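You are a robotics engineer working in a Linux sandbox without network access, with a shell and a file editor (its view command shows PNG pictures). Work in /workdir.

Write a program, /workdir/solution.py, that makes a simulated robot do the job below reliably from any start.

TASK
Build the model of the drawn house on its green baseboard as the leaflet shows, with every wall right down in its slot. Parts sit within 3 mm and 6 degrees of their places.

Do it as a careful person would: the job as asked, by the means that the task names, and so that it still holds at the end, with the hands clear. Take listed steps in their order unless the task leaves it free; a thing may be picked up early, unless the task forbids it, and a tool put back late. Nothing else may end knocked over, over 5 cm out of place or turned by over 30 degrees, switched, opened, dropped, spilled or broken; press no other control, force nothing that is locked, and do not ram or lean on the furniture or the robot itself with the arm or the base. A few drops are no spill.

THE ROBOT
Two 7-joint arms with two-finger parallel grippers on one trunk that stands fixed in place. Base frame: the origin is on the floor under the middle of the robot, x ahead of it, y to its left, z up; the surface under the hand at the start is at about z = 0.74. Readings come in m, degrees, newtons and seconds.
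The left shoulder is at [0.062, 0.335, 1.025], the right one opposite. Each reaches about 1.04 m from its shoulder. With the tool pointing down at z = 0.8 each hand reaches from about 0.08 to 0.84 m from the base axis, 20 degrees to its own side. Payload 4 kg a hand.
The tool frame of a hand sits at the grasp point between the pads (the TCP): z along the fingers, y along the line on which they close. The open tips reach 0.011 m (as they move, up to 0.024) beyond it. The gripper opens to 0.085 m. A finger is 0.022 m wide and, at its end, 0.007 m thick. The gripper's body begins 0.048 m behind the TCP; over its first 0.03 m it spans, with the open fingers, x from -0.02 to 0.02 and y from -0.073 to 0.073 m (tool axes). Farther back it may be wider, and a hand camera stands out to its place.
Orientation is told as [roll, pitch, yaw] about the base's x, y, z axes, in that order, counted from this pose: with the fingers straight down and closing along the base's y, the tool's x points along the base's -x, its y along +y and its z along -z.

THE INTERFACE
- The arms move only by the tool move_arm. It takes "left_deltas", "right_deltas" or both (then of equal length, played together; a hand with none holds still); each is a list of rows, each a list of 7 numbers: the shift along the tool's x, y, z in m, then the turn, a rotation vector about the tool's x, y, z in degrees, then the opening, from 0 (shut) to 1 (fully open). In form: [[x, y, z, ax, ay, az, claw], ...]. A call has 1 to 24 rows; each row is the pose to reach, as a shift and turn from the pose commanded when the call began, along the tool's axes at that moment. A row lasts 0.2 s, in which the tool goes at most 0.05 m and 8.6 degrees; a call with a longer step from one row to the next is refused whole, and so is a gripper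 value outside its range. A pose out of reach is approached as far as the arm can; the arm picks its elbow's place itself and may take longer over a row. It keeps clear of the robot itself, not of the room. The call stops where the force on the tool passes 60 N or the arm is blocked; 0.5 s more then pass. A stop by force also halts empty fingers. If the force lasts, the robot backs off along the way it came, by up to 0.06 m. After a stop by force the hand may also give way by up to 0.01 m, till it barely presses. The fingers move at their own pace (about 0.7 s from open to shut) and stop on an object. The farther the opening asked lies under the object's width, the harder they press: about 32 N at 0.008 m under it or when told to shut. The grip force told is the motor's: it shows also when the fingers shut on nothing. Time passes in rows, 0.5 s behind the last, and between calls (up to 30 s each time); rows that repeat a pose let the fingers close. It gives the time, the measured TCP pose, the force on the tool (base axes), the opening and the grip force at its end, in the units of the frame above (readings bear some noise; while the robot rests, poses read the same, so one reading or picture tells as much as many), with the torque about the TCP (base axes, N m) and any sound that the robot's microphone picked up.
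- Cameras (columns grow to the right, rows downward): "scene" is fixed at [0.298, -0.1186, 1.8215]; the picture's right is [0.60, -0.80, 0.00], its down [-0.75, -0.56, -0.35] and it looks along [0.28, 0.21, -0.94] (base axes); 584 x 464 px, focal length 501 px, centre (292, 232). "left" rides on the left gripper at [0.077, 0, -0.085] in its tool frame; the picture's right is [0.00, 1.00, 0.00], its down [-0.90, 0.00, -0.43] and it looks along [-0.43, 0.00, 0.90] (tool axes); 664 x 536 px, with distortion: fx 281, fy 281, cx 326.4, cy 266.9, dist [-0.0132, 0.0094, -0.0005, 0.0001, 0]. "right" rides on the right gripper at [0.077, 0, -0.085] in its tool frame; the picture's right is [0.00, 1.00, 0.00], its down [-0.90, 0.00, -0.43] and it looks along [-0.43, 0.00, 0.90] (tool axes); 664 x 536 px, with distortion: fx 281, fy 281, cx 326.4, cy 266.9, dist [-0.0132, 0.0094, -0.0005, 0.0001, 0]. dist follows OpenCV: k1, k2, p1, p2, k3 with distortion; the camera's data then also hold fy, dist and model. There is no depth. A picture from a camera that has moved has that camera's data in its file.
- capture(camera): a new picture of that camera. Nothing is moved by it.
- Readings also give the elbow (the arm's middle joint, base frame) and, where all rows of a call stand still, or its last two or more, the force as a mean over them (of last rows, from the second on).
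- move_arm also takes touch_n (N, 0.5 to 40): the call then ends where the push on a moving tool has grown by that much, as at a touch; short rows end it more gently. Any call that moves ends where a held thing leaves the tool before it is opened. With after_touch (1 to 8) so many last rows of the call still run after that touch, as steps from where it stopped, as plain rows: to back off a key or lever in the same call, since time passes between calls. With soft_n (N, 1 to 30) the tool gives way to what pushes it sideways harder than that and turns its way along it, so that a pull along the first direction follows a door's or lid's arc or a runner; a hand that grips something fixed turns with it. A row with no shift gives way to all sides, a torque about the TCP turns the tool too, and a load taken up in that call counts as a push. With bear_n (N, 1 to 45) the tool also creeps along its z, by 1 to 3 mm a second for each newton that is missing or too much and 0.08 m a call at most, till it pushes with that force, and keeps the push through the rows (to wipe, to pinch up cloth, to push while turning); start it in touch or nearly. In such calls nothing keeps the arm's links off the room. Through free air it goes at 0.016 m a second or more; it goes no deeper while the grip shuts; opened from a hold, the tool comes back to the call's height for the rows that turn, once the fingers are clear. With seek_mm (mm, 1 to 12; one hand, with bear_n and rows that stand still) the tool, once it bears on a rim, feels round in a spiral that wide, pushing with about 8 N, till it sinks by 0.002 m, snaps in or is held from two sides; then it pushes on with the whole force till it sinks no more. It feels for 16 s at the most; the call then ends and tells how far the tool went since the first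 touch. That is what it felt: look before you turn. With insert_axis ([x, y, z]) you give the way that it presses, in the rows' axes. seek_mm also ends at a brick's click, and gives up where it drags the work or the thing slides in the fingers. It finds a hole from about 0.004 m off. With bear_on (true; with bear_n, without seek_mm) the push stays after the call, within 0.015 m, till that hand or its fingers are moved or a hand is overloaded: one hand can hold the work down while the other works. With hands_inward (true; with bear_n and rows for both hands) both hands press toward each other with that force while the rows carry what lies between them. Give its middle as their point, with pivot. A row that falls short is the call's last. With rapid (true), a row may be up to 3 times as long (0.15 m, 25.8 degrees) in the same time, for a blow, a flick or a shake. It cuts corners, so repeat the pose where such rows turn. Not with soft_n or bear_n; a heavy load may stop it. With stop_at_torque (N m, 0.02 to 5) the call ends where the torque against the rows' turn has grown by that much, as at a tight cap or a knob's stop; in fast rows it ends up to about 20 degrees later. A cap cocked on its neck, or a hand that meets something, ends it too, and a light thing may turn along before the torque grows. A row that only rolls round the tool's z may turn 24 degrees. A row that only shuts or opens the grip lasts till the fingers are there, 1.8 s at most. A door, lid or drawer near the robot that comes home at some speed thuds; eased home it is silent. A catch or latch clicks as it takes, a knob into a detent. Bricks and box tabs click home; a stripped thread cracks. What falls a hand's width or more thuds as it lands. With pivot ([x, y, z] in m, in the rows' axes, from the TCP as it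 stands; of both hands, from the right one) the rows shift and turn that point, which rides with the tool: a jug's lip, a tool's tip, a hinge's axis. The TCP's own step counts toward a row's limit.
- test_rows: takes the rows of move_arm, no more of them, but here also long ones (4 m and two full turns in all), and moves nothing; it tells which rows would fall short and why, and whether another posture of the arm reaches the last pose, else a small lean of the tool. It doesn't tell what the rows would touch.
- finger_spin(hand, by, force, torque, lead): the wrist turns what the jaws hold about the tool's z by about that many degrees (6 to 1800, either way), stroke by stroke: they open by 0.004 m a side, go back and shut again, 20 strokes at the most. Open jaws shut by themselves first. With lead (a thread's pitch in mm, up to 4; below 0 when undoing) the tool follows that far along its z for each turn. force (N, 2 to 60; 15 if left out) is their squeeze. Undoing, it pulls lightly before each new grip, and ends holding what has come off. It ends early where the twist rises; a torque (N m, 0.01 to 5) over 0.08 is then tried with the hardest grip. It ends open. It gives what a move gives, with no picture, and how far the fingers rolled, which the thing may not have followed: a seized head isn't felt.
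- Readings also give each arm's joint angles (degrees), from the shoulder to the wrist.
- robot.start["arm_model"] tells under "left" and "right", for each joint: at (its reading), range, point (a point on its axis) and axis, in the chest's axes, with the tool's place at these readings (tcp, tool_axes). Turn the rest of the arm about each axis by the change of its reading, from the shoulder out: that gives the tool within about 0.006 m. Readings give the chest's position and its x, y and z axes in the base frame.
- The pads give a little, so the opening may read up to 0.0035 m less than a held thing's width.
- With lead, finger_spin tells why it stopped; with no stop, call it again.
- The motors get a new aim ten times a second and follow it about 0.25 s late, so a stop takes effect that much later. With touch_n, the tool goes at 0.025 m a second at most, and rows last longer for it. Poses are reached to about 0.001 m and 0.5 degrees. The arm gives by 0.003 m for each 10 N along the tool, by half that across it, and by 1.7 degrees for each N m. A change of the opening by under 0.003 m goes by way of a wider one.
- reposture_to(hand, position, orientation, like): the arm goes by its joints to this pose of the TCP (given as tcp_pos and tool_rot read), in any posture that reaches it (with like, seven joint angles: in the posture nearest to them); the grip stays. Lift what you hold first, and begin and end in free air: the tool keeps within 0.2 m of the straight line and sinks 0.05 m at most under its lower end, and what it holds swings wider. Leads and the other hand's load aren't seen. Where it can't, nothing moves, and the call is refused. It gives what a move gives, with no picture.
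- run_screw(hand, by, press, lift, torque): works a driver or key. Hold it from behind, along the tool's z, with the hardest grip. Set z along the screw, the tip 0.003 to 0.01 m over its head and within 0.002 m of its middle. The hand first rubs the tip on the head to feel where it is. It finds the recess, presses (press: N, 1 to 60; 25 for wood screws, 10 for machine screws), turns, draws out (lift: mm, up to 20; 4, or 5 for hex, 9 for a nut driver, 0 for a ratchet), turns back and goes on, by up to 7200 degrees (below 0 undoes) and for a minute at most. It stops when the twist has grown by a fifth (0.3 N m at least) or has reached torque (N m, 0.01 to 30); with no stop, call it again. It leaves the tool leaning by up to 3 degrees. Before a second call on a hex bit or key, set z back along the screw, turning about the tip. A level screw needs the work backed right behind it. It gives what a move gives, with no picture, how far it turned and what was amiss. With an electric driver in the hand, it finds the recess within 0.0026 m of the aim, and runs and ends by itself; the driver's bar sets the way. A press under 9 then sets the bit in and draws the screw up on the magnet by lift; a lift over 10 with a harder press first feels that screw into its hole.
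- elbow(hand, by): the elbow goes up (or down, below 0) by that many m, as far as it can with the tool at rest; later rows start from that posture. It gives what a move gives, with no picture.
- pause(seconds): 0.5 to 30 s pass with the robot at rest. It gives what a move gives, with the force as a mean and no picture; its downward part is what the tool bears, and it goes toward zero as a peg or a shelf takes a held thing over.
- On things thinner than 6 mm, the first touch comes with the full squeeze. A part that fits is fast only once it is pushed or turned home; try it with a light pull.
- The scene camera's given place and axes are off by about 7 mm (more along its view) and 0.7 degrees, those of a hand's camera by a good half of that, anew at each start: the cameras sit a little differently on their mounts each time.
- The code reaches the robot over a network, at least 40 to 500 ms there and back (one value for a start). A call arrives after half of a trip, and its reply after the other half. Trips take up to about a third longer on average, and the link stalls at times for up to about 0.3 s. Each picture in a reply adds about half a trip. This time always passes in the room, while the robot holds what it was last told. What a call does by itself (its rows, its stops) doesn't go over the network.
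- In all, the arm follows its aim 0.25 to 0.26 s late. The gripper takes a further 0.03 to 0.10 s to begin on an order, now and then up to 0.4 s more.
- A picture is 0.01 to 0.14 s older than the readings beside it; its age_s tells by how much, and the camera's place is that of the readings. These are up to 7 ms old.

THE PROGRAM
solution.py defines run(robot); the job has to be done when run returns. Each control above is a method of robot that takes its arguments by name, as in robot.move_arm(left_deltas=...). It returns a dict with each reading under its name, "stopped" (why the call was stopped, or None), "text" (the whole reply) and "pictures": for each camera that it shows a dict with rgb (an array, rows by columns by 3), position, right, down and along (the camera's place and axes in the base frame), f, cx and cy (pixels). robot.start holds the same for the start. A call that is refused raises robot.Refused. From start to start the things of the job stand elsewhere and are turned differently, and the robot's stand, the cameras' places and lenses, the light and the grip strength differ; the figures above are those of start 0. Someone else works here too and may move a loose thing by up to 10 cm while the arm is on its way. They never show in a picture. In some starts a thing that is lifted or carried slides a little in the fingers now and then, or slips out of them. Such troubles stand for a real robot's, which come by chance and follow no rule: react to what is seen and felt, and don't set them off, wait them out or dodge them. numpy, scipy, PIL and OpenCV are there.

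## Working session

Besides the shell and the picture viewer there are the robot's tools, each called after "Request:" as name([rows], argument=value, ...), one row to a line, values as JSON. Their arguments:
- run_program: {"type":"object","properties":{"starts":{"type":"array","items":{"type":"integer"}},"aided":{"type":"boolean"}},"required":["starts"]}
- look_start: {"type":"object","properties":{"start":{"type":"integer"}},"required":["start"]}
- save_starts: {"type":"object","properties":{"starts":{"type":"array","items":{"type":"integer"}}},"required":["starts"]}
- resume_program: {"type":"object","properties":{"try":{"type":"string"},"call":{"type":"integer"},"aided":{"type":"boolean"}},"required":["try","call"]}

Start 0 reads:
t: 0.0
left_tcp_pos: [0.5124, 0.4087, 1.0497]
left_tool_rot: [0.0, 0.0, 0.0]
left_ft_force: [-0.2, -0.4, 0.5]
left_torque: [0.02, 0.03, -0.02]
left_finger_gap: 0.0853
left_finger_force: 0.1
left_joint angles: [26.4, 27.8, 59.0, 81.3, -23.7, 84.0, -148.0]
left_elbow: [0.2424, 0.2457, 1.3942]
right_tcp_pos: [0.5328, -0.1077, 0.9956]
right_tool_rot: [0.1, -0.1, 0.0]
right_ft_force: [0.2, -0.1, 0.0]
right_torque: [0.02, -0.01, -0.02]
right_finger_gap: 0.0851
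right_finger_force: 0.0
right_joint angles: [9.4, 34.2, -28.3, 72.8, 15.9, 76.8, 142.9]
right_elbow: [0.2925, -0.299, 1.374]
chest position: [-0.0001, -0.0001, 1.0247]
chest axes: [[1.0, 0.0, 0.0], [0.0, 1.0, 0.0], [0.0, 0.0, 1.0]]
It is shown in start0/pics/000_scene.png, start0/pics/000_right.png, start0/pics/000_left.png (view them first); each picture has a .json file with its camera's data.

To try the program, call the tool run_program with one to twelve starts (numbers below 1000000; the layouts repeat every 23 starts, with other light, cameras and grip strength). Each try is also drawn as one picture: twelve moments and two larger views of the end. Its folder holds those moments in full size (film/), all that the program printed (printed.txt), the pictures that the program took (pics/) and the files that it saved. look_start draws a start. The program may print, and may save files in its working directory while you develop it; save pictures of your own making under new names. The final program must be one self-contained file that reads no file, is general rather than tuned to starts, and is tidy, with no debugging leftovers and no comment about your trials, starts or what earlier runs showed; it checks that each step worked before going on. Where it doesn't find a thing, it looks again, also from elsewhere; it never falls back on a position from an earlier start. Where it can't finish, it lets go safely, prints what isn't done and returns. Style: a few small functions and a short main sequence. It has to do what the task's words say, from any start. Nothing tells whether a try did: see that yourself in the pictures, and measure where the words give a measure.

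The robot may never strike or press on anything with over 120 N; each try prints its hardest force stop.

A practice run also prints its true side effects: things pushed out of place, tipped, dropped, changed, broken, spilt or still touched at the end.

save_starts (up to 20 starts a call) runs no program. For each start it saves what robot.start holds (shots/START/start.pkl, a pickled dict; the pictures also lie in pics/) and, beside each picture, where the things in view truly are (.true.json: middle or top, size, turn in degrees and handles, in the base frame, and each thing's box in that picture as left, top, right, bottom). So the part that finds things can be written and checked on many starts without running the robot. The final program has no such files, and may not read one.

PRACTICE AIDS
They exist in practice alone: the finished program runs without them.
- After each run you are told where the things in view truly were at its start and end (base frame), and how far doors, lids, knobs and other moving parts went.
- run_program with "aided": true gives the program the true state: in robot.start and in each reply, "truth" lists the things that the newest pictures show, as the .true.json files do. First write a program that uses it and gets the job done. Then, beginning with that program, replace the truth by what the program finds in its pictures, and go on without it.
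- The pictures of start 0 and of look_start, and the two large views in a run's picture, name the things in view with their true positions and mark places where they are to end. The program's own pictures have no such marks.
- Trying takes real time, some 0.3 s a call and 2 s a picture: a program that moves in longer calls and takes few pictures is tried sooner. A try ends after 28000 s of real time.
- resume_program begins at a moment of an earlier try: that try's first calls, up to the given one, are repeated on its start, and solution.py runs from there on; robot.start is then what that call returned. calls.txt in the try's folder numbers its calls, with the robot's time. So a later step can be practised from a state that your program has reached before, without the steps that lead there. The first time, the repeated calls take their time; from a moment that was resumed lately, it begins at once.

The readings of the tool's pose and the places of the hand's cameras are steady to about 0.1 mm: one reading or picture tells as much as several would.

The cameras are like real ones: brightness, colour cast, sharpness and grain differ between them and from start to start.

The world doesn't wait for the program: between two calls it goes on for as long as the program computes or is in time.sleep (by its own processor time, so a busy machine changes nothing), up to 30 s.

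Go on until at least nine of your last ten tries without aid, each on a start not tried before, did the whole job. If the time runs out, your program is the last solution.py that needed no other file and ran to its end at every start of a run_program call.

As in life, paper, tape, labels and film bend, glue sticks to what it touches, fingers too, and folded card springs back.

```bash
cd /workdir; ls -laR . | head -50; cat start0/pics/*.json; nproc; python -V
```

```text
.:
total 16
drwxr-xr-x  4 agent agent 4096 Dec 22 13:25 .
drwxr-xr-x 22 root  root  4096 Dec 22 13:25 ..
drwxr-xr-x  2 agent agent 4096 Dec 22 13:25 pics
drwxr-xr-x  3 agent agent 4096 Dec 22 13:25 start0

./pics:
total 8
drwxr-xr-x 2 agent agent 4096 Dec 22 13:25 .
drwxr-xr-x 4 agent agent 4096 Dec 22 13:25 ..

./start0:
total 12
drwxr-xr-x 3 agent agent 4096 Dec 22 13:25 .
drwxr-xr-x 4 agent agent 4096 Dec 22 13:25 ..
drwxr-xr-x 2 agent agent 4096 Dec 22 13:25 pics

./start0/pics:
total 1288
drwxr-xr-x 2 agent agent   4096 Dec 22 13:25 .
drwxr-xr-x 3 agent agent   4096 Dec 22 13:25 ..
-rw-r--r-- 1 agent agent    274 Jan  1  1970 000_left.json
-rw-r--r-- 1 agent agent 436711 Jan  1  1970 000_left.png
-rw-r--r-- 1 agent agent    275 Jan  1  1970 000_right.json
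-rw-r--r-- 1 agent agent 422544 Jan  1  1970 000_right.png
-rw-r--r-- 1 agent agent    198 Jan  1  1970 000_scene.json
-rw-r--r-- 1 agent agent 433063 Jan  1  1970 000_scene.png
{"position": [0.4353, 0.4077, 1.134], "right": [0.0004, 1.0, -0.0012], "down": [0.9015, 0.0001, 0.4329], "along": [0.4329, -0.0013, -0.9015], "f": 281.0, "cx": 326.4, "cy": 266.9, "fy": 281.0, "dist": [-0.0132, 0.0094, -0.0005, 0.0001, 0], "model": "radial", "age_s": 0.035}{"position": [0.4559, -0.1071, 1.0802], "right": [0.0004, 1.0, -0.0002], "down": [0.9009, -0.0003, 0.434], "along": [0.434, -0.0004, -0.9009], "f": 281.0, "cx": 326.4, "cy": 266.9, "fy": 281.0, "dist": [-0.0132, 0.0094, -0.0005, 0.0001, 0], "model": "radial", "age_s": 0.043}{"position": [0.298, -0.1186, 1.8215], "right": [0.5995, -0.8004, 0.0], "down": [-0.7506, -0.5622, -0.3472], "along": [0.2779, 0.2082, -0.9378], "f": 500.9, "cx": 292.0, "cy": 232.0, "age_s": 0.044}2
Python 3.13.15
```

View /workdir/start0/pics/000_scene.png

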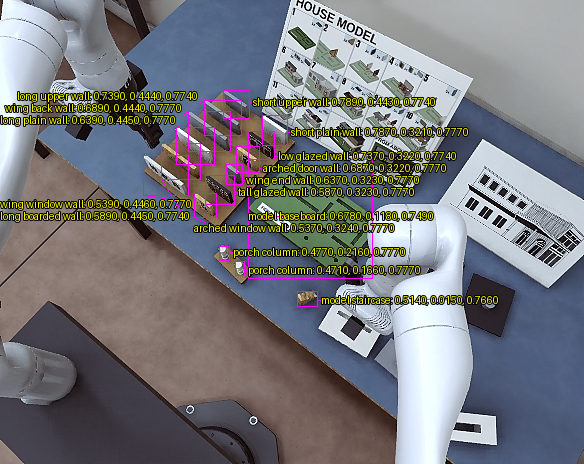

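View /workdir/start0/pics/000_right.png

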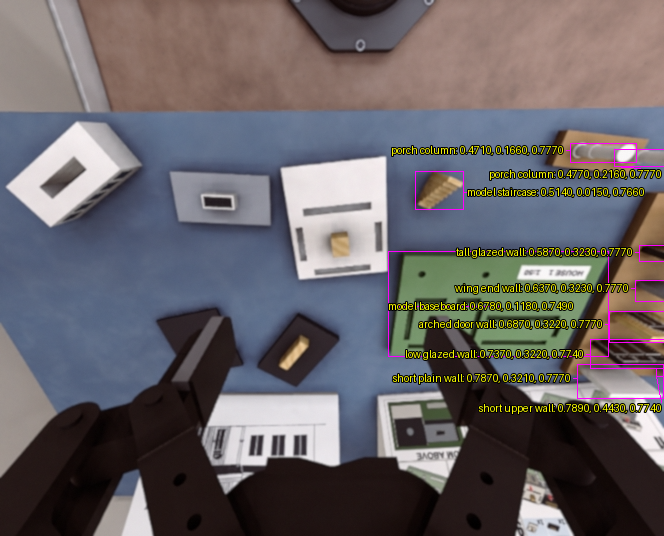

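View /workdir/start0/pics/000_left.png

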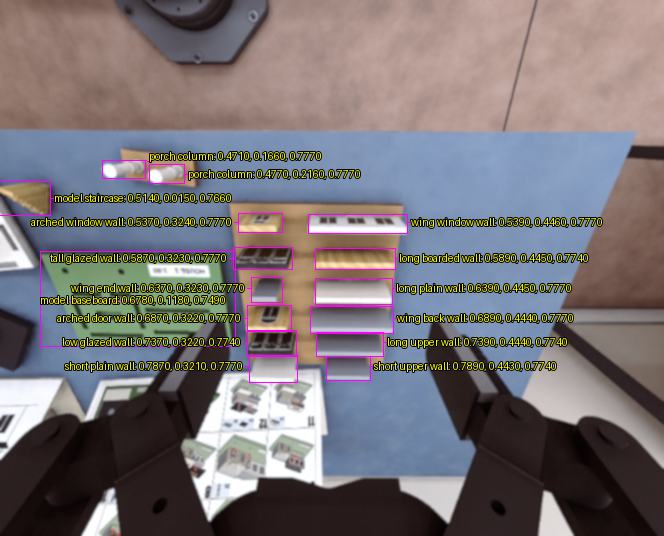

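Request:
save_starts(starts=[0,1,2,3,4,5,6,7,8,9,10,11])

```text
shots/0: start.pkl, pics/000_scene.true.json, pics/000_right.true.json, pics/000_left.true.json
shots/1: start.pkl, pics/000_scene.true.json, pics/000_right.true.json, pics/000_left.true.json
shots/2: start.pkl, pics/000_scene.true.json, pics/000_right.true.json, pics/000_left.true.json
shots/3: start.pkl, pics/000_scene.true.json, pics/000_right.true.json, pics/000_left.true.json
shots/4: start.pkl, pics/000_scene.true.json, pics/000_right.true.json, pics/000_left.true.json
shots/5: start.pkl, pics/000_scene.true.json, pics/000_right.true.json, pics/000_left.true.json
shots/6: start.pkl, pics/000_scene.true.json, pics/000_right.true.json, pics/000_left.true.json
shots/7: start.pkl, pics/000_scene.true.json, pics/000_right.true.json, pics/000_left.true.json
shots/8: start.pkl, pics/000_scene.true.json, pics/000_right.true.json, pics/000_left.true.json
shots/9: start.pkl, pics/000_scene.true.json, pics/000_right.true.json, pics/000_left.true.json
shots/10: start.pkl, pics/000_scene.true.json, pics/000_right.true.json, pics/000_left.true.json
shots/11: start.pkl, pics/000_scene.true.json, pics/000_right.true.json, pics/000_left.true.json
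```

Request:
look_start(start=1)

```text
t: 0.0
left_tcp_pos: [0.4727, 0.2685, 1.087]
left_tool_rot: [0.0, 0.0, 0.0]
left_ft_force: [-0.3, 0.2, -0.3]
left_torque: [0.02, -0.05, 0.0]
left_finger_gap: 0.0852
left_finger_force: 0.0
left_joint angles: [-24.1, 20.2, -47.1, 81.0, 14.7, 85.2, 157.6]
left_elbow: [0.1856, 0.3948, 1.419]
right_tcp_pos: [0.52, -0.1563, 1.0008]
right_tool_rot: [0.2, 0.0, 0.1]
right_ft_force: [0.4, -0.3, 0.6]
right_torque: [-0.02, 0.01, -0.02]
right_finger_gap: 0.0855
right_finger_force: 0.0
right_joint angles: [-3.5, 32.6, -41.1, 78.7, 21.2, 76.4, 142.1]
right_elbow: [0.2792, -0.3517, 1.3776]
chest position: [0.0001, -0.0001, 1.0249]
chest axes: [[1.0, -0.0002, 0.0], [0.0002, 1.0, 0.0], [0.0, 0.0, 1.0]]
pictures: runs/002_start1/pics/000_scene.png, runs/002_start1/pics/000_right.png, runs/002_start1/pics/000_left.png
```

Request:
save_starts(starts=[12,13,14,15,16,17,18,19,20,21,22])

```text
shots/12: start.pkl, pics/000_scene.true.json, pics/000_right.true.json, pics/000_left.true.json
shots/13: start.pkl, pics/000_scene.true.json, pics/000_right.true.json, pics/000_left.true.json
shots/14: start.pkl, pics/000_scene.true.json, pics/000_right.true.json, pics/000_left.true.json
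shots/15: start.pkl, pics/000_scene.true.json, pics/000_right.true.json, pics/000_left.true.json
shots/16: start.pkl, pics/000_scene.true.json, pics/000_right.true.json, pics/000_left.true.json
shots/17: start.pkl, pics/000_scene.true.json, pics/000_right.true.json, pics/000_left.true.json
shots/18: start.pkl, pics/000_scene.true.json, pics/000_right.true.json, pics/000_left.true.json
shots/19: start.pkl, pics/000_scene.true.json, pics/000_right.true.json, pics/000_left.true.json
shots/20: start.pkl, pics/000_scene.true.json, pics/000_right.true.json, pics/000_left.true.json
shots/21: start.pkl, pics/000_scene.true.json, pics/000_right.true.json, pics/000_left.true.json
shots/22: start.pkl, pics/000_scene.true.json, pics/000_right.true.json, pics/000_left.true.json
```

```bash
cd /workdir; ls shots/0 shots/0/pics; cat shots/0/pics/000_scene.true.json; echo; cat shots/0/pics/000_right.true.json; python -c "
import pickle
d=pickle.load(open('shots/0/start.pkl','rb'))
for k,v in d.items():
    if k!='pictures': print(k,v)
for k,v in d['pictures'].items(): print(k,{a:(b if a!='rgb' else b.shape) for a,b in v.items()})
"
```

```text
shots/0:
pics
start.pkl

shots/0/pics:
000_left.json
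000_left.png
000_left.true.json
000_right.json
000_right.png
000_right.true.json
000_scene.json
000_scene.png
000_scene.true.json
{"time_s": 0.0, "things": [{"name": "model baseboard", "centre": [0.678, 0.118, 0.749], "size": [0.26, 0.164, 0.018], "yaw": -91.0, "tilt": 0, "foot_top_z": [0.74, 0.758], "box": [248, 159, 372, 278]}, {"name": "arched door wall", "centre": [0.687, 0.322, 0.777], "size": [0.057, 0.008, 0.061], "yaw": -91.0, "tilt": 0, "foot_top_z": [0.747, 0.808], "box": [236, 146, 259, 172]}, {"name": "arched window wall", "centre": [0.537, 0.324, 0.777], "size": [0.046, 0.008, 0.061], "yaw": -91.0, "tilt": 0, "foot_top_z": [0.747, 0.808], "box": [194, 193, 216, 217]}, {"name": "tall glazed wall", "centre": [0.587, 0.323, 0.777], "size": [0.07, 0.008, 0.061], "yaw": -91.0, "tilt": 0, "foot_top_z": [0.747, 0.808], "box": [205, 175, 234, 204]}, {"name": "short plain wall", "centre": [0.787, 0.321, 0.777], "size": [0.07, 0.008, 0.061], "yaw": -91.0, "tilt": 0, "foot_top_z": [0.747, 0.808], "box": [262, 115, 287, 145]}, {"name": "long plain wall", "centre": [0.639, 0.445, 0.777], "size": [0.104, 0.008, 0.061], "yaw": -91.0, "tilt": 0, "foot_top_z": [0.747, 0.808], "box": [176, 127, 214, 164]}, {"name": "wing end wall", "centre": [0.637, 0.323, 0.777], "size": [0.034, 0.008, 0.061], "yaw": -91.0, "tilt": 0, "foot_top_z": [0.747, 0.808], "box": [226, 164, 242, 184]}, {"name": "wing back wall", "centre": [0.689, 0.444, 0.777], "size": [0.119, 0.008, 0.061], "yaw": -91.0, "tilt": 0, "foot_top_z": [0.747, 0.808], "box": [188, 111, 230, 151]}, {"name": "wing window wall", "centre": [0.539, 0.446, 0.777], "size": [0.119, 0.008, 0.061], "yaw": -91.0, "tilt": 0, "foot_top_z": [0.747, 0.808], "box": [143, 155, 188, 195]}, {"name": "short upper wall", "centre": [0.789, 0.443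, 0.774], "size": [0.07, 0.008, 0.055], "yaw": -91.0, "tilt": 0, "foot_top_z": [0.747, 0.802], "box": [223, 90, 249, 118]}, {"name": "long upper wall", "centre": [0.739, 0.444, 0.774], "size": [0.104, 0.008, 0.055], "yaw": -91.0, "tilt": 0, "foot_top_z": [0.747, 0.802], "box": [204, 100, 241, 135]}, {"name": "low glazed wall", "centre": [0.737, 0.322, 0.774], "size": [0.07, 0.008, 0.055], "yaw": -91.0, "tilt": 0, "foot_top_z": [0.747, 0.802], "box": [248, 131, 274, 159]}, {"name": "long boarded wall", "centre": [0.589, 0.445, 0.774], "size": [0.104, 0.008, 0.055], "yaw": -91.0, "tilt": 0, "foot_top_z": [0.747, 0.802], "box": [161, 143, 200, 179]}, {"name": "porch column", "centre": [0.477, 0.216, 0.777], "size": [0.015, 0.015, 0.061], "yaw": -97.0, "tilt": 0, "foot_top_z": [0.747, 0.808], "box": [219, 246, 229, 260]}, {"name": "porch column", "centre": [0.471, 0.166, 0.777], "size": [0.015, 0.015, 0.061], "yaw": -97.0, "tilt": 0, "foot_top_z": [0.747, 0.808], "box": [235, 261, 244, 275]}, {"name": "model staircase", "centre": [0.514, 0.015, 0.766], "size": [0.04, 0.016, 0.052], "yaw": 157.0, "tilt": 0, "foot_top_z": [0.74, 0.792], "box": [297, 291, 317, 306]}]}
{"time_s": 0.0, "things": [{"name": "model baseboard", "centre": [0.678, 0.118, 0.749], "size": [0.26, 0.164, 0.018], "yaw": -91.0, "tilt": 0, "foot_top_z": [0.74, 0.758], "box": [388, 251, 608, 356]}, {"name": "arched door wall", "centre": [0.687, 0.322, 0.777], "size": [0.057, 0.008, 0.061], "yaw": -91.0, "tilt": 0, "foot_top_z": [0.747, 0.808], "box": [609, 311, 666, 342]}, {"name": "arched window wall", "centre": [0.537, 0.324, 0.777], "size": [0.046, 0.008, 0.061], "yaw": -91.0, "tilt": 0, "foot_top_z": [0.747, 0.808]}, {"name": "tall glazed wall", "centre": [0.587, 0.323, 0.777], "size": [0.07, 0.008, 0.061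], "yaw": -91.0, "tilt": 0, "foot_top_z": [0.747, 0.808], "box": [639, 245, 666, 261]}, {"name": "short plain wall", "centre": [0.787, 0.321, 0.777], "size": [0.07, 0.008, 0.061], "yaw": -91.0, "tilt": 0, "foot_top_z": [0.747, 0.808], "box": [577, 364, 663, 398]}, {"name": "long plain wall", "centre": [0.639, 0.445, 0.777], "size": [0.104, 0.008, 0.061], "yaw": -91.0, "tilt": 0, "foot_top_z": [0.747, 0.808]}, {"name": "wing end wall", "centre": [0.637, 0.323, 0.777], "size": [0.034, 0.008, 0.061], "yaw": -91.0, "tilt": 0, "foot_top_z": [0.747, 0.808], "box": [635, 280, 666, 301]}, {"name": "wing back wall", "centre": [0.689, 0.444, 0.777], "size": [0.119, 0.008, 0.061], "yaw": -91.0, "tilt": 0, "foot_top_z": [0.747, 0.808]}, {"name": "wing window wall", "centre": [0.539, 0.446, 0.777], "size": [0.119, 0.008, 0.061], "yaw": -91.0, "tilt": 0, "foot_top_z": [0.747, 0.808]}, {"name": "short upper wall", "centre": [0.789, 0.443, 0.774], "size": [0.07, 0.008, 0.055], "yaw": -91.0, "tilt": 0, "foot_top_z": [0.747, 0.802], "box": [656, 368, 667, 376]}, {"name": "long upper wall", "centre": [0.739, 0.444, 0.774], "size": [0.104, 0.008, 0.055], "yaw": -91.0, "tilt": 0, "foot_top_z": [0.747, 0.802]}, {"name": "low glazed wall", "centre": [0.737, 0.322, 0.774], "size": [0.07, 0.008, 0.055], "yaw": -91.0, "tilt": 0, "foot_top_z": [0.747, 0.802], "box": [590, 339, 667, 368]}, {"name": "long boarded wall", "centre": [0.589, 0.445, 0.774], "size": [0.104, 0.008, 0.055], "yaw": -91.0, "tilt": 0, "foot_top_z": [0.747, 0.802]}, {"name": "porch column", "centre": [0.477, 0.216, 0.777], "size": [0.015, 0.015, 0.061], "yaw": -97.0, "tilt": 0, "foot_top_z": [0.747, 0.808], "box": [614, 149, 667, 166]}, {"name": "porch column", "centre": [0.471, 0.166, 0.777], "size": [0.015, 0.015, 0.061], "yaw":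 -97.0, "tilt": 0, "foot_top_z": [0.747, 0.808], "box": [570, 143, 636, 162]}, {"name": "model staircase", "centre": [0.514, 0.015, 0.766], "size": [0.04, 0.016, 0.052], "yaw": 157.0, "tilt": 0, "foot_top_z": [0.74, 0.792], "box": [415, 171, 463, 209]}]}stopped None
text t: 0.0
left_tcp_pos: [0.5124, 0.4087, 1.0497]
left_tool_rot: [0.0, 0.0, 0.0]
left_ft_force: [-0.2, -0.4, 0.5]
left_torque: [0.02, 0.03, -0.02]
left_finger_gap: 0.0853
left_finger_force: 0.1
left_joint angles: [26.4, 27.8, 59.0, 81.3, -23.7, 84.0, -148.0]
left_elbow: [0.2424, 0.2457, 1.3942]
right_tcp_pos: [0.5328, -0.1077, 0.9956]
right_tool_rot: [0.1, -0.1, 0.0]
right_ft_force: [0.2, -0.1, 0.0]
right_torque: [0.02, -0.01, -0.02]
right_finger_gap: 0.0851
right_finger_force: 0.0
right_joint angles: [9.4, 34.2, -28.3, 72.8, 15.9, 76.8, 142.9]
right_elbow: [0.2925, -0.299, 1.374]
chest position: [-0.0001, -0.0001, 1.0247]
chest axes: [[1.0, 0.0, 0.0], [0.0, 1.0, 0.0], [0.0, 0.0, 1.0]]
t 0.0
left_tcp_pos [0.5124, 0.4087, 1.0497]
left_tool_rot [0.0, 0.0, 0.0]
left_ft_force [-0.2, -0.4, 0.5]
left_torque [0.02, 0.03, -0.02]
left_finger_gap 0.0853
left_finger_force 0.1
left_joint angles [26.4, 27.8, 59.0, 81.3, -23.7, 84.0, -148.0]
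left_elbow [0.2424, 0.2457, 1.3942]
right_tcp_pos [0.5328, -0.1077, 0.9956]
right_tool_rot [0.1, -0.1, 0.0]
right_ft_force [0.2, -0.1, 0.0]
right_torque [0.02, -0.01, -0.02]
right_finger_gap 0.0851
right_finger_force 0.0
right_joint angles [9.4, 34.2, -28.3, 72.8, 15.9, 76.8, 142.9]
right_elbow [0.2925, -0.299, 1.374]
chest position [-0.0001, -0.0001, 1.0247]
chest axes [[1.0, 0.0, 0.0], [0.0, 1.0, 0.0], [0.0, 0.0, 1.0]]
arm_model {'left': {'at': [26.37, 27.83, 58.99, 81.26, -23.72, 84.04, -147.97], 'range': [[-175.0, 175.0], [-126.0, 126.0], [-175.0, 175.0], [2.0, 145.0], [-175.0, 175.0], [-117.0, 117.0], [-175.0, 175.0]], 'point': [[0.06, 0.33, -0.1284], [0.0624, 0.3348, 0.0], [0.1532, 0.2969, 0.186], [0.2441, 0.2482, 0.3695], [0.4227, 0.353, 0.3455], [0.5121, 0.4087, 0.3345], [0.5123, 0.4086, 0.1671]], 'axis': [[0.0, 0.0, -1.0], [0.4442, 0.8959, 0.0], [0.4183, -0.2074, 0.8843], [-0.4502, 0.7982, 0.4001], [0.8433, 0.5274, -0.1033], [-0.5303, 0.8478, 0.0], [0.0004, 0.0002, -1.0]], 'slides': [False, False, False, False, False, False, False], 'tcp': [0.5124, 0.4087, 0.025], 'tool_axes': [[-1.0, 0.0, -0.0004], [0.0, 1.0, 0.0002], [0.0004, 0.0002, -1.0]]}, 'right': {'at': [9.36, 34.18, -28.34, 72.75, 15.91, 76.76, 142.9], 'range': [[-175.0, 175.0], [-126.0, 126.0], [-175.0, 175.0], [2.0, 145.0], [-175.0, 175.0], [-117.0, 117.0], [-175.0, 175.0]], 'point': [[0.06, -0.33, -0.1284], [0.0609, -0.3353, 0.0], [0.1785, -0.3224, 0.174], [0.2918, -0.298, 0.3498], [0.4503, -0.1705, 0.3042], [0.5325, -0.1081, 0.2801], [0.5327, -0.1078, 0.1127]], 'axis': [[0.0, 0.0, 1.0], [-0.1626, 0.9867, 0.0], [-0.5543, -0.0913, -0.8273], [-0.5306, 0.8046, 0.2667], [-0.7768, -0.5875, 0.2269], [-0.6033, 0.7975, -0.0002], [-0.0018, -0.0011, 1.0]], 'slides': [False, False, False, False, False, False, False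], 'tcp': [0.5329, -0.1076, -0.0294], 'tool_axes': [[-1.0, 0.0, -0.0018], [0.0, 1.0, 0.0011], [0.0018, 0.0011, -1.0]]}}
scene {'position': array([ 0.298 , -0.1186,  1.8215]), 'right': array([ 0.5995, -0.8004,  0.    ]), 'down': array([-0.7506, -0.5622, -0.3472]), 'along': array([ 0.2779,  0.2082, -0.9378]), 'f': 500.9, 'cx': 292.0, 'cy': 232.0, 'age_s': 0.044, 'rgb': (464, 584, 3)}
right {'position': array([ 0.4559, -0.1071,  1.0802]), 'right': array([ 4.e-04,  1.e+00, -2.e-04]), 'down': array([ 9.009e-01, -3.000e-04,  4.340e-01]), 'along': array([ 4.340e-01, -4.000e-04, -9.009e-01]), 'f': 281.0, 'cx': 326.4, 'cy': 266.9, 'fy': 281.0, 'dist': array([-0.0132,  0.0094, -0.0005,  0.0001,  0.    ]), 'model': 'radial', 'age_s': 0.043, 'rgb': (536, 664, 3)}
left {'position': array([0.4353, 0.4077, 1.134 ]), 'right': array([ 4.0e-04,  1.0e+00, -1.2e-03]), 'down': array([9.015e-01, 1.000e-04, 4.329e-01]), 'along': array([ 0.4329, -0.0013, -0.9015]), 'f': 281.0, 'cx': 326.4, 'cy': 266.9, 'fy': 281.0, 'dist': array([-0.0132,  0.0094, -0.0005,  0.0001,  0.    ]), 'model': 'radial', 'age_s': 0.035, 'rgb': (536, 664, 3)}
```

View /workdir/runs/002_start1/pics/000_scene.png

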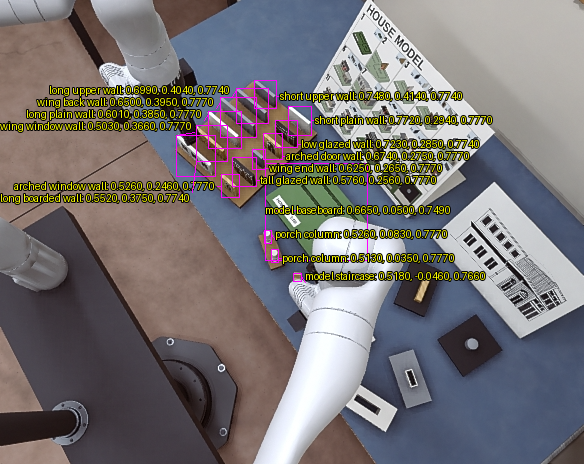

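```bash
cd /workdir; mkdir -p tmp; cat > tmp/mont.py <<'E'
import cv2,numpy as np,json
ims=[cv2.imread(f'shots/{i}/pics/000_scene.png') for i in range(23)]
ims.append(ims[0]*0)
for k in range(2):
    sub=ims[k*12:(k+1)*12]
    m=np.vstack([np.hstack(sub[r*4:r*4+4]) for r in range(3)])
    cv2.imwrite(f'tmp/m{k}.png',cv2.resize(m,None,fx=.85,fy=.85,interpolation=cv2.INTER_AREA))
names=set()
for i in range(23):
    d={}
    for c in ['scene','left','right']:
        for t in json.load(open(f'shots/{i}/pics/000_{c}.true.json'))['things']:
            d[t['name']]=t; names.add((t['name'],tuple(t['size'])))
    print(i,[(d[n]['centre'][:2],d[n]['yaw']) for n in ['model baseboard','arched door wall','porch column','model staircase']], d['model baseboard']['foot_top_z'])
for n in sorted(names): print(n)
E
python tmp/mont.py
```

```text
0 [([0.678, 0.118], -91.0), ([0.687, 0.322], -91.0), ([0.471, 0.166], -97.0), ([0.514, 0.015], 157.0)] [0.74, 0.758]
1 [([0.665, 0.05], -90.0), ([0.674, 0.275], -79.0), ([0.513, 0.035], -105.0), ([0.518, -0.046], 53.0)] [0.74, 0.758]
2 [([0.706, 0.05], -91.0), ([0.667, 0.274], -91.0), ([0.566, 0.091], -104.0), ([0.579, -0.019], -144.0)] [0.74, 0.758]
3 [([0.604, 0.045], -96.0), ([0.61, 0.287], -78.0), ([0.472, 0.049], -89.0), ([0.431, -0.053], 26.0)] [0.74, 0.758]
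4 [([0.618, -0.059], -77.0), ([0.578, 0.182], -97.0), ([0.45, 0.005], -94.0), ([0.457, -0.113], 52.0)] [0.74, 0.758]
5 [([0.683, 0.062], 86.0), ([0.682, 0.288], -89.0), ([0.546, 0.11], -98.0), ([0.841, 0.071], 20.0)] [0.74, 0.758]
6 [([0.665, 0.0], -90.0), ([0.639, 0.222], -103.0), ([0.537, -0.07], -96.0), ([0.537, 0.061], -7.0)] [0.74, 0.758]
7 [([0.744, 0.091], -81.0), ([0.683, 0.331], -86.0), ([0.526, 0.047], -86.0), ([0.598, -0.034], 27.0)] [0.74, 0.758]
8 [([0.72, -0.113], -90.0), ([0.683, 0.142], -93.0), ([0.572, -0.133], -77.0), ([0.566, -0.204], 117.0)] [0.74, 0.758]
9 [([0.694, -0.052], -93.0), ([0.692, 0.156], -88.0), ([0.532, -0.044], -88.0), ([0.825, -0.059], 10.0)] [0.74, 0.758]
10 [([0.723, -0.063], -93.0), ([0.716, 0.177], -97.0), ([0.537, 0.021], -113.0), ([0.575, -0.138], -106.0)] [0.74, 0.758]
11 [([0.629, -0.085], -91.0), ([0.605, 0.147], -97.0), ([0.47, -0.048], -81.0), ([0.468, -0.114], 46.0)] [0.74, 0.758]
12 [([0.735, 0.113], -81.0), ([0.683, 0.346], -92.0), ([0.526, 0.027], -99.0), ([0.536, 0.147], -13.0)] [0.74, 0.758]
13 [([0.705, 0.063], -90.0), ([0.681, 0.291], -86.0), ([0.568, 0.072], -85.0), ([0.567, 0.202], -162.0)] [0.74, 0.758]
14 [([0.654, -0.031], -80.0), ([0.655, 0.212], -98.0), ([0.509, 0.037], -96.0), ([0.776, -0.227], 71.0)] [0.74, 0.758]
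15 [([0.634, -0.054], -89.0), ([0.643, 0.186], -85.0), ([0.503, -0.084], -99.0), ([0.773, -0.215], -81.0)] [0.74, 0.758]
16 [([0.722, -0.017], -89.0), ([0.677, 0.239], -88.0), ([0.582, -0.005], -108.0), ([0.531, -0.038], 93.0)] [0.74, 0.758]
17 [([0.65, 0.006], -87.0), ([0.656, 0.222], -99.0), ([0.52, 0.024], -80.0), ([0.474, -0.044], -45.0)] [0.74, 0.758]
18 [([0.693, -0.044], -93.0), ([0.646, 0.21], -81.0), ([0.516, -0.008], -77.0), ([0.488, -0.087], -134.0)] [0.74, 0.758]
19 [([0.716, 0.1], -87.0), ([0.728, 0.342], -88.0), ([0.529, 0.128], -91.0), ([0.576, 0.106], 97.0)] [0.74, 0.758]
20 [([0.715, -0.087], -86.0), ([0.681, 0.132], -88.0), ([0.466, -0.192], -88.0), ([0.629, -0.272], 90.0)] [0.74, 0.758]
21 [([0.629, 0.049], -74.0), ([0.6, 0.284], -82.0), ([0.425, 0.014], -103.0), ([0.601, -0.225], 108.0)] [0.74, 0.758]
22 [([0.685, -0.03], 104.0), ([0.658, 0.201], -86.0), ([0.517, -0.101], -83.0), ([0.507, 0.04], 97.0)] [0.74, 0.758]
('arched door wall', (0.057, 0.008, 0.061))
('arched window wall', (0.046, 0.008, 0.061))
('long boarded wall', (0.104, 0.008, 0.055))
('long plain wall', (0.104, 0.008, 0.061))
('long upper wall', (0.104, 0.008, 0.055))
('low glazed wall', (0.07, 0.008, 0.055))
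('model baseboard', (0.26, 0.164, 0.018))
('model staircase', (0.04, 0.016, 0.052))
('porch column', (0.015, 0.015, 0.061))
('short plain wall', (0.07, 0.008, 0.061))
('short upper wall', (0.07, 0.008, 0.055))
('tall glazed wall', (0.07, 0.008, 0.061))
('wing back wall', (0.119, 0.008, 0.061))
('wing end wall', (0.034, 0.008, 0.061))
('wing window wall', (0.119, 0.008, 0.061))
```

View /workdir/tmp/m0.png

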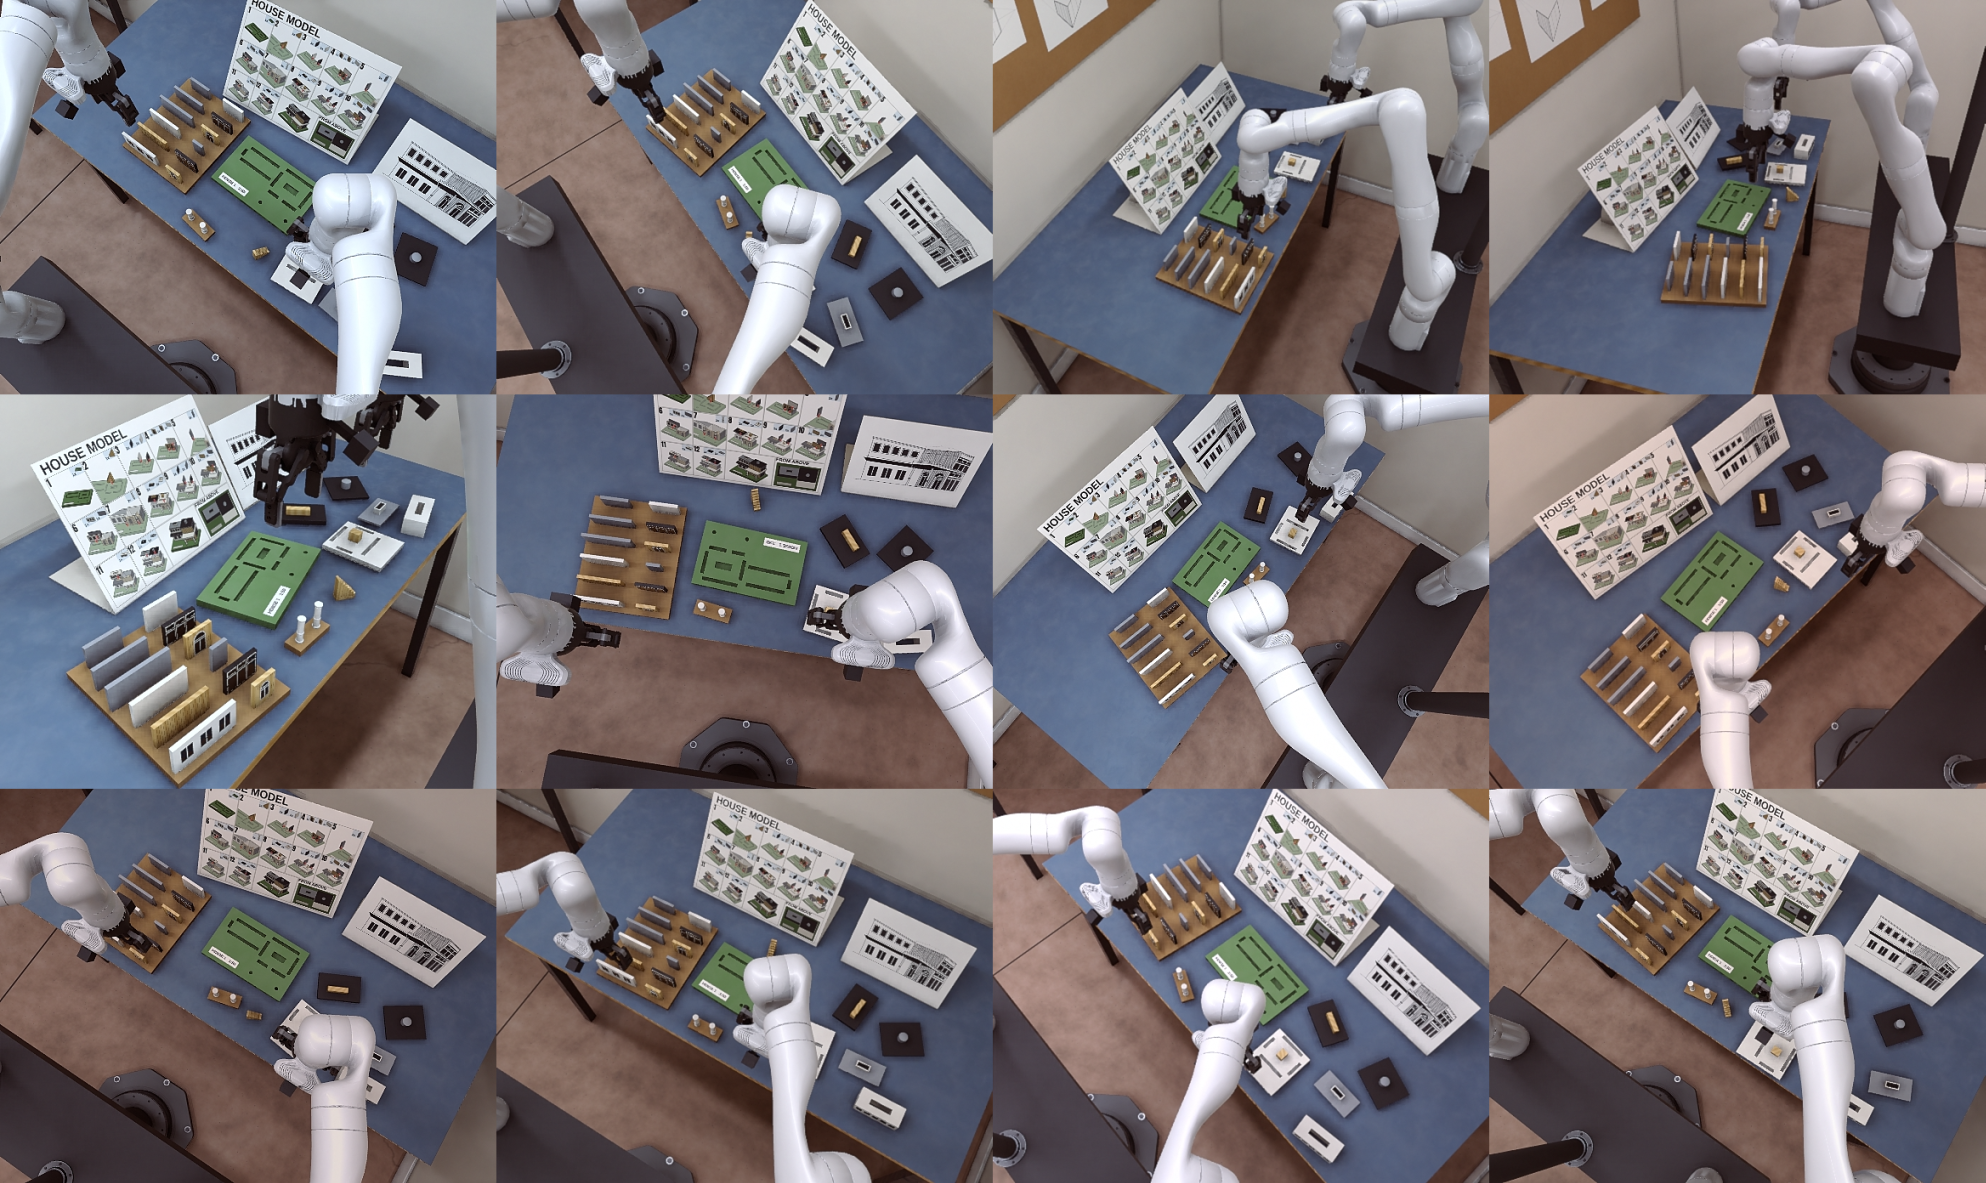

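View /workdir/tmp/m1.png

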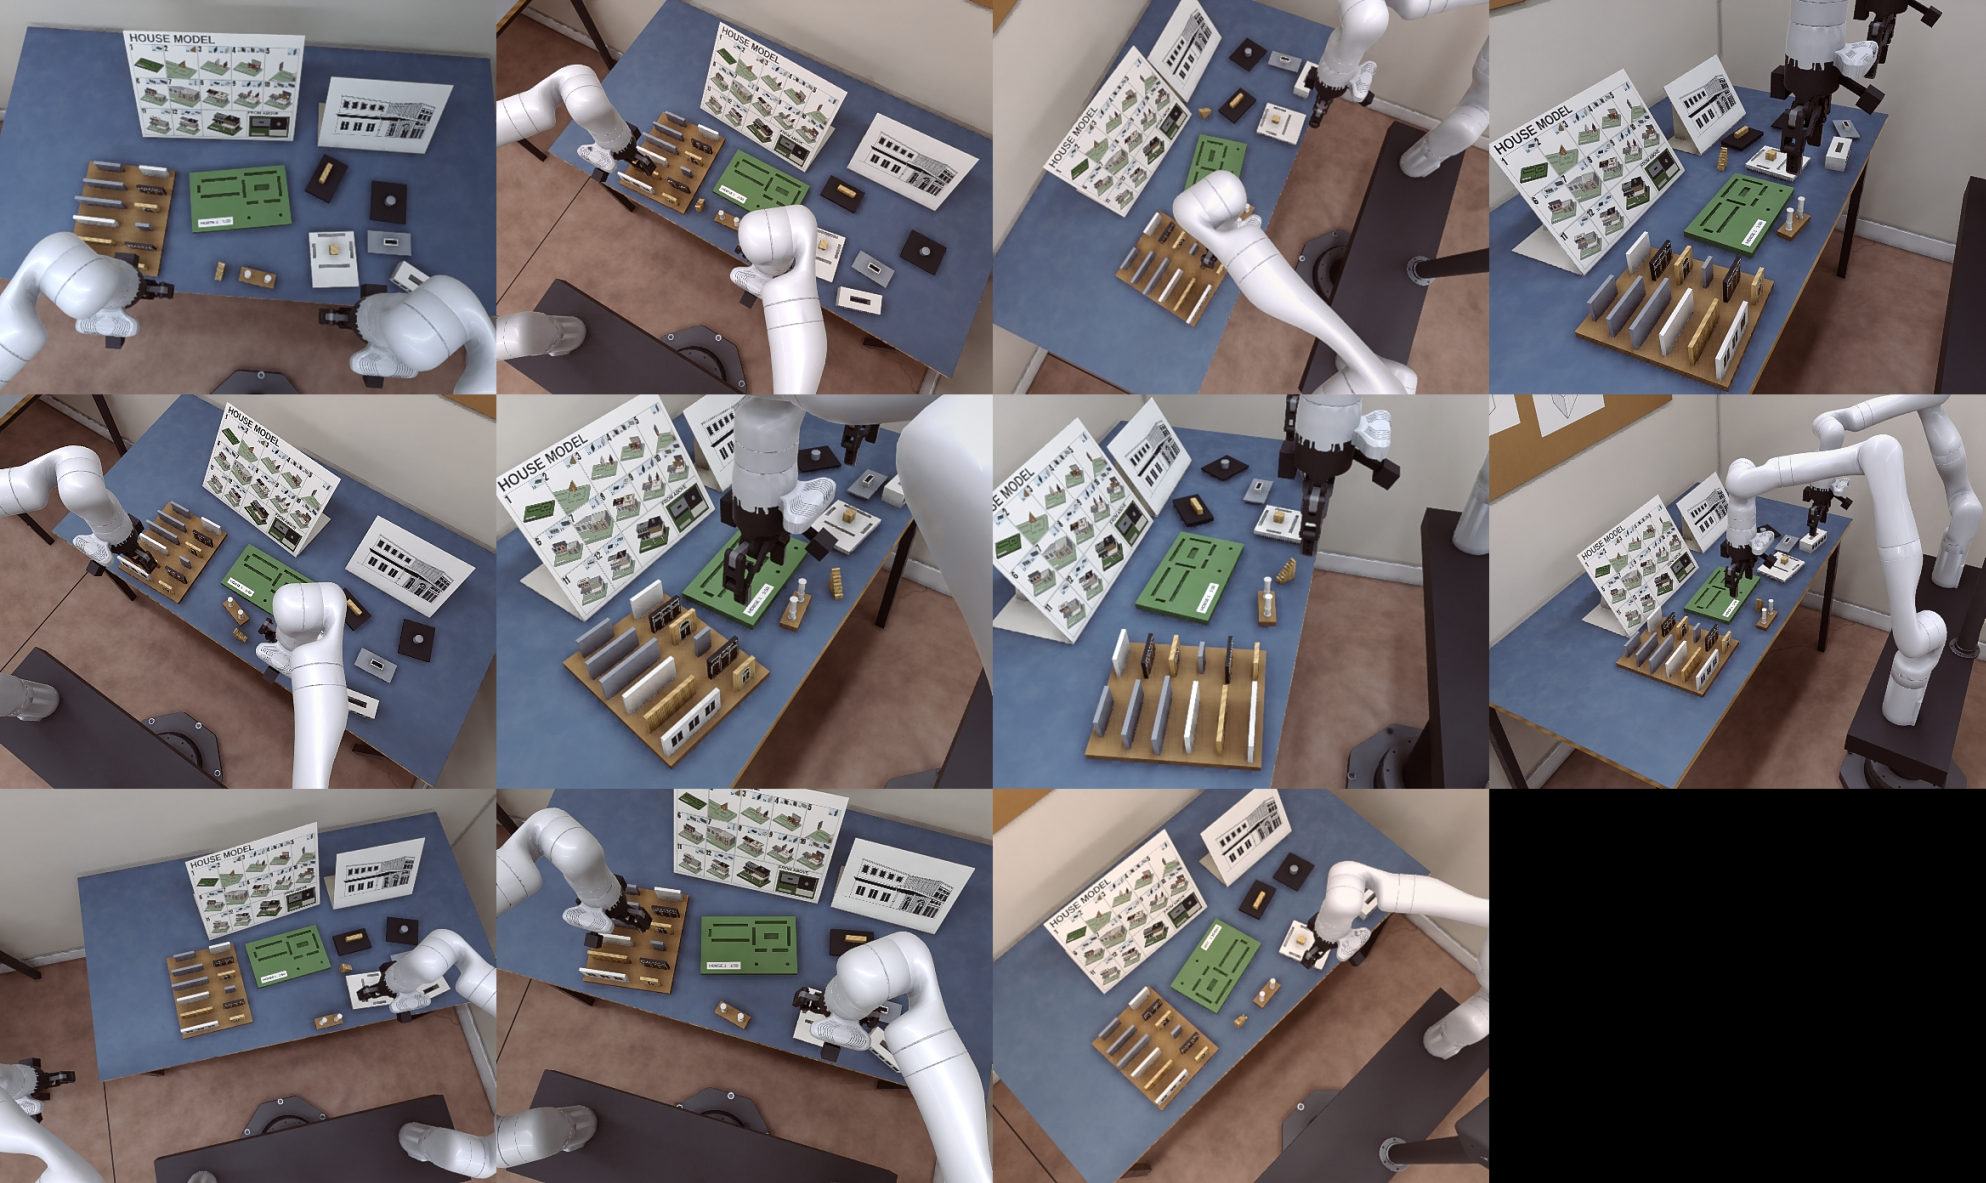

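```bash
cd /workdir; python -c "
import cv2
im=cv2.imread('shots/4/pics/000_scene.png')
cv2.imwrite('tmp/a.png',cv2.resize(im,None,fx=3,fy=3,interpolation=cv2.INTER_CUBIC))
"; cat shots/4/pics/000_scene.json; for i in 1 2 3 4 5; do cat shots/$i/pics/000_left.json; echo; done; cat runs/002_start1/pics/*.json | head -c 1500; ls runs runs/*
```

```text
{"position": [0.1171, 0.6586, 1.4326], "right": [-0.7963, -0.6048, 0.0], "down": [-0.3913, 0.5152, -0.7625], "along": [0.4612, -0.6072, -0.647], "f": 637.4, "cx": 292.0, "cy": 232.0, "age_s": 0.023}{"position": [0.3952, 0.2695, 1.1712], "right": [0.0018, 1.0, -0.0006], "down": [0.9028, -0.0014, 0.4299], "along": [0.4299, -0.0013, -0.9028], "f": 281.0, "cx": 326.4, "cy": 266.9, "fy": 281.0, "dist": [-0.0132, 0.0094, -0.0005, 0.0001, 0], "model": "radial", "age_s": 0.042}
{"position": [0.44, 0.3551, 1.1017], "right": [0.0014, 1.0, 0.0006], "down": [0.9029, -0.0015, 0.4298], "along": [0.4298, 0.0, -0.9029], "f": 281.0, "cx": 326.4, "cy": 266.9, "fy": 281.0, "dist": [-0.0132, 0.0094, -0.0005, 0.0001, 0], "model": "radial", "age_s": 0.047}
{"position": [0.4028, 0.253, 1.1412], "right": [0.0012, 1.0, -0.0015], "down": [0.9025, -0.0004, 0.4307], "along": [0.4307, -0.0017, -0.9025], "f": 281.0, "cx": 326.4, "cy": 266.9, "fy": 281.0, "dist": [-0.0132, 0.0094, -0.0005, 0.0001, 0], "model": "radial", "age_s": 0.026}
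{"position": [0.3632, 0.1312, 1.1598], "right": [-0.0006, 1.0, -0.0002], "down": [0.9024, 0.0005, 0.4308], "along": [0.4308, 0.0001, -0.9024], "f": 281.0, "cx": 326.4, "cy": 266.9, "fy": 281.0, "dist": [-0.0132, 0.0094, -0.0005, 0.0001, 0], "model": "radial", "age_s": 0.044}
{"position": [0.3647, 0.3186, 1.1685], "right": [-0.0031, 1.0, -0.001], "down": [0.9018, 0.0033, 0.4321], "along": [0.4321, 0.0005, -0.9018], "f": 281.0, "cx": 326.4, "cy": 266.9, "fy": 281.0, "dist": [-0.0132, 0.0094, -0.0005, 0.0001, 0], "model": "radial", "age_s": 0.018}
{"position": [0.3952, 0.2695, 1.1712], "right": [0.0018, 1.0, -0.0006], "down": [0.9028, -0.0014, 0.4299], "along": [0.4299, -0.0013, -0.9028], "f": 281.0, "cx": 326.4, "cy": 266.9, "fy": 281.0, "dist": [-0.0132, 0.0094, -0.0005, 0.0001, 0], "model": "radial", "age_s": 0.042}{"position": [0.4433, -0.1575, 1.0855], "right": [0.0004, 1.0, 0.0027], "down": [0.9027, -0.0016, 0.4302], "along": [0.4302, 0.0023, -0.9027], "f": 281.0, "cx": 326.4, "cy": 266.9, "fy": 281.0, "dist": [-0.0132, 0.0094, -0.0005, 0.0001, 0], "model": "radial", "age_s": 0.018}{"position": [0.3665, -0.2466, 1.8403], "right": [0.8072, -0.5903, 0.0], "down": [-0.5568, -0.7614, -0.332], "along": [0.196, 0.268, -0.9433], "f": 476.3, "cx": 292.0, "cy": 232.0, "age_s": 0.073}runs:
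002_start1

runs/002_start1:
pics
```

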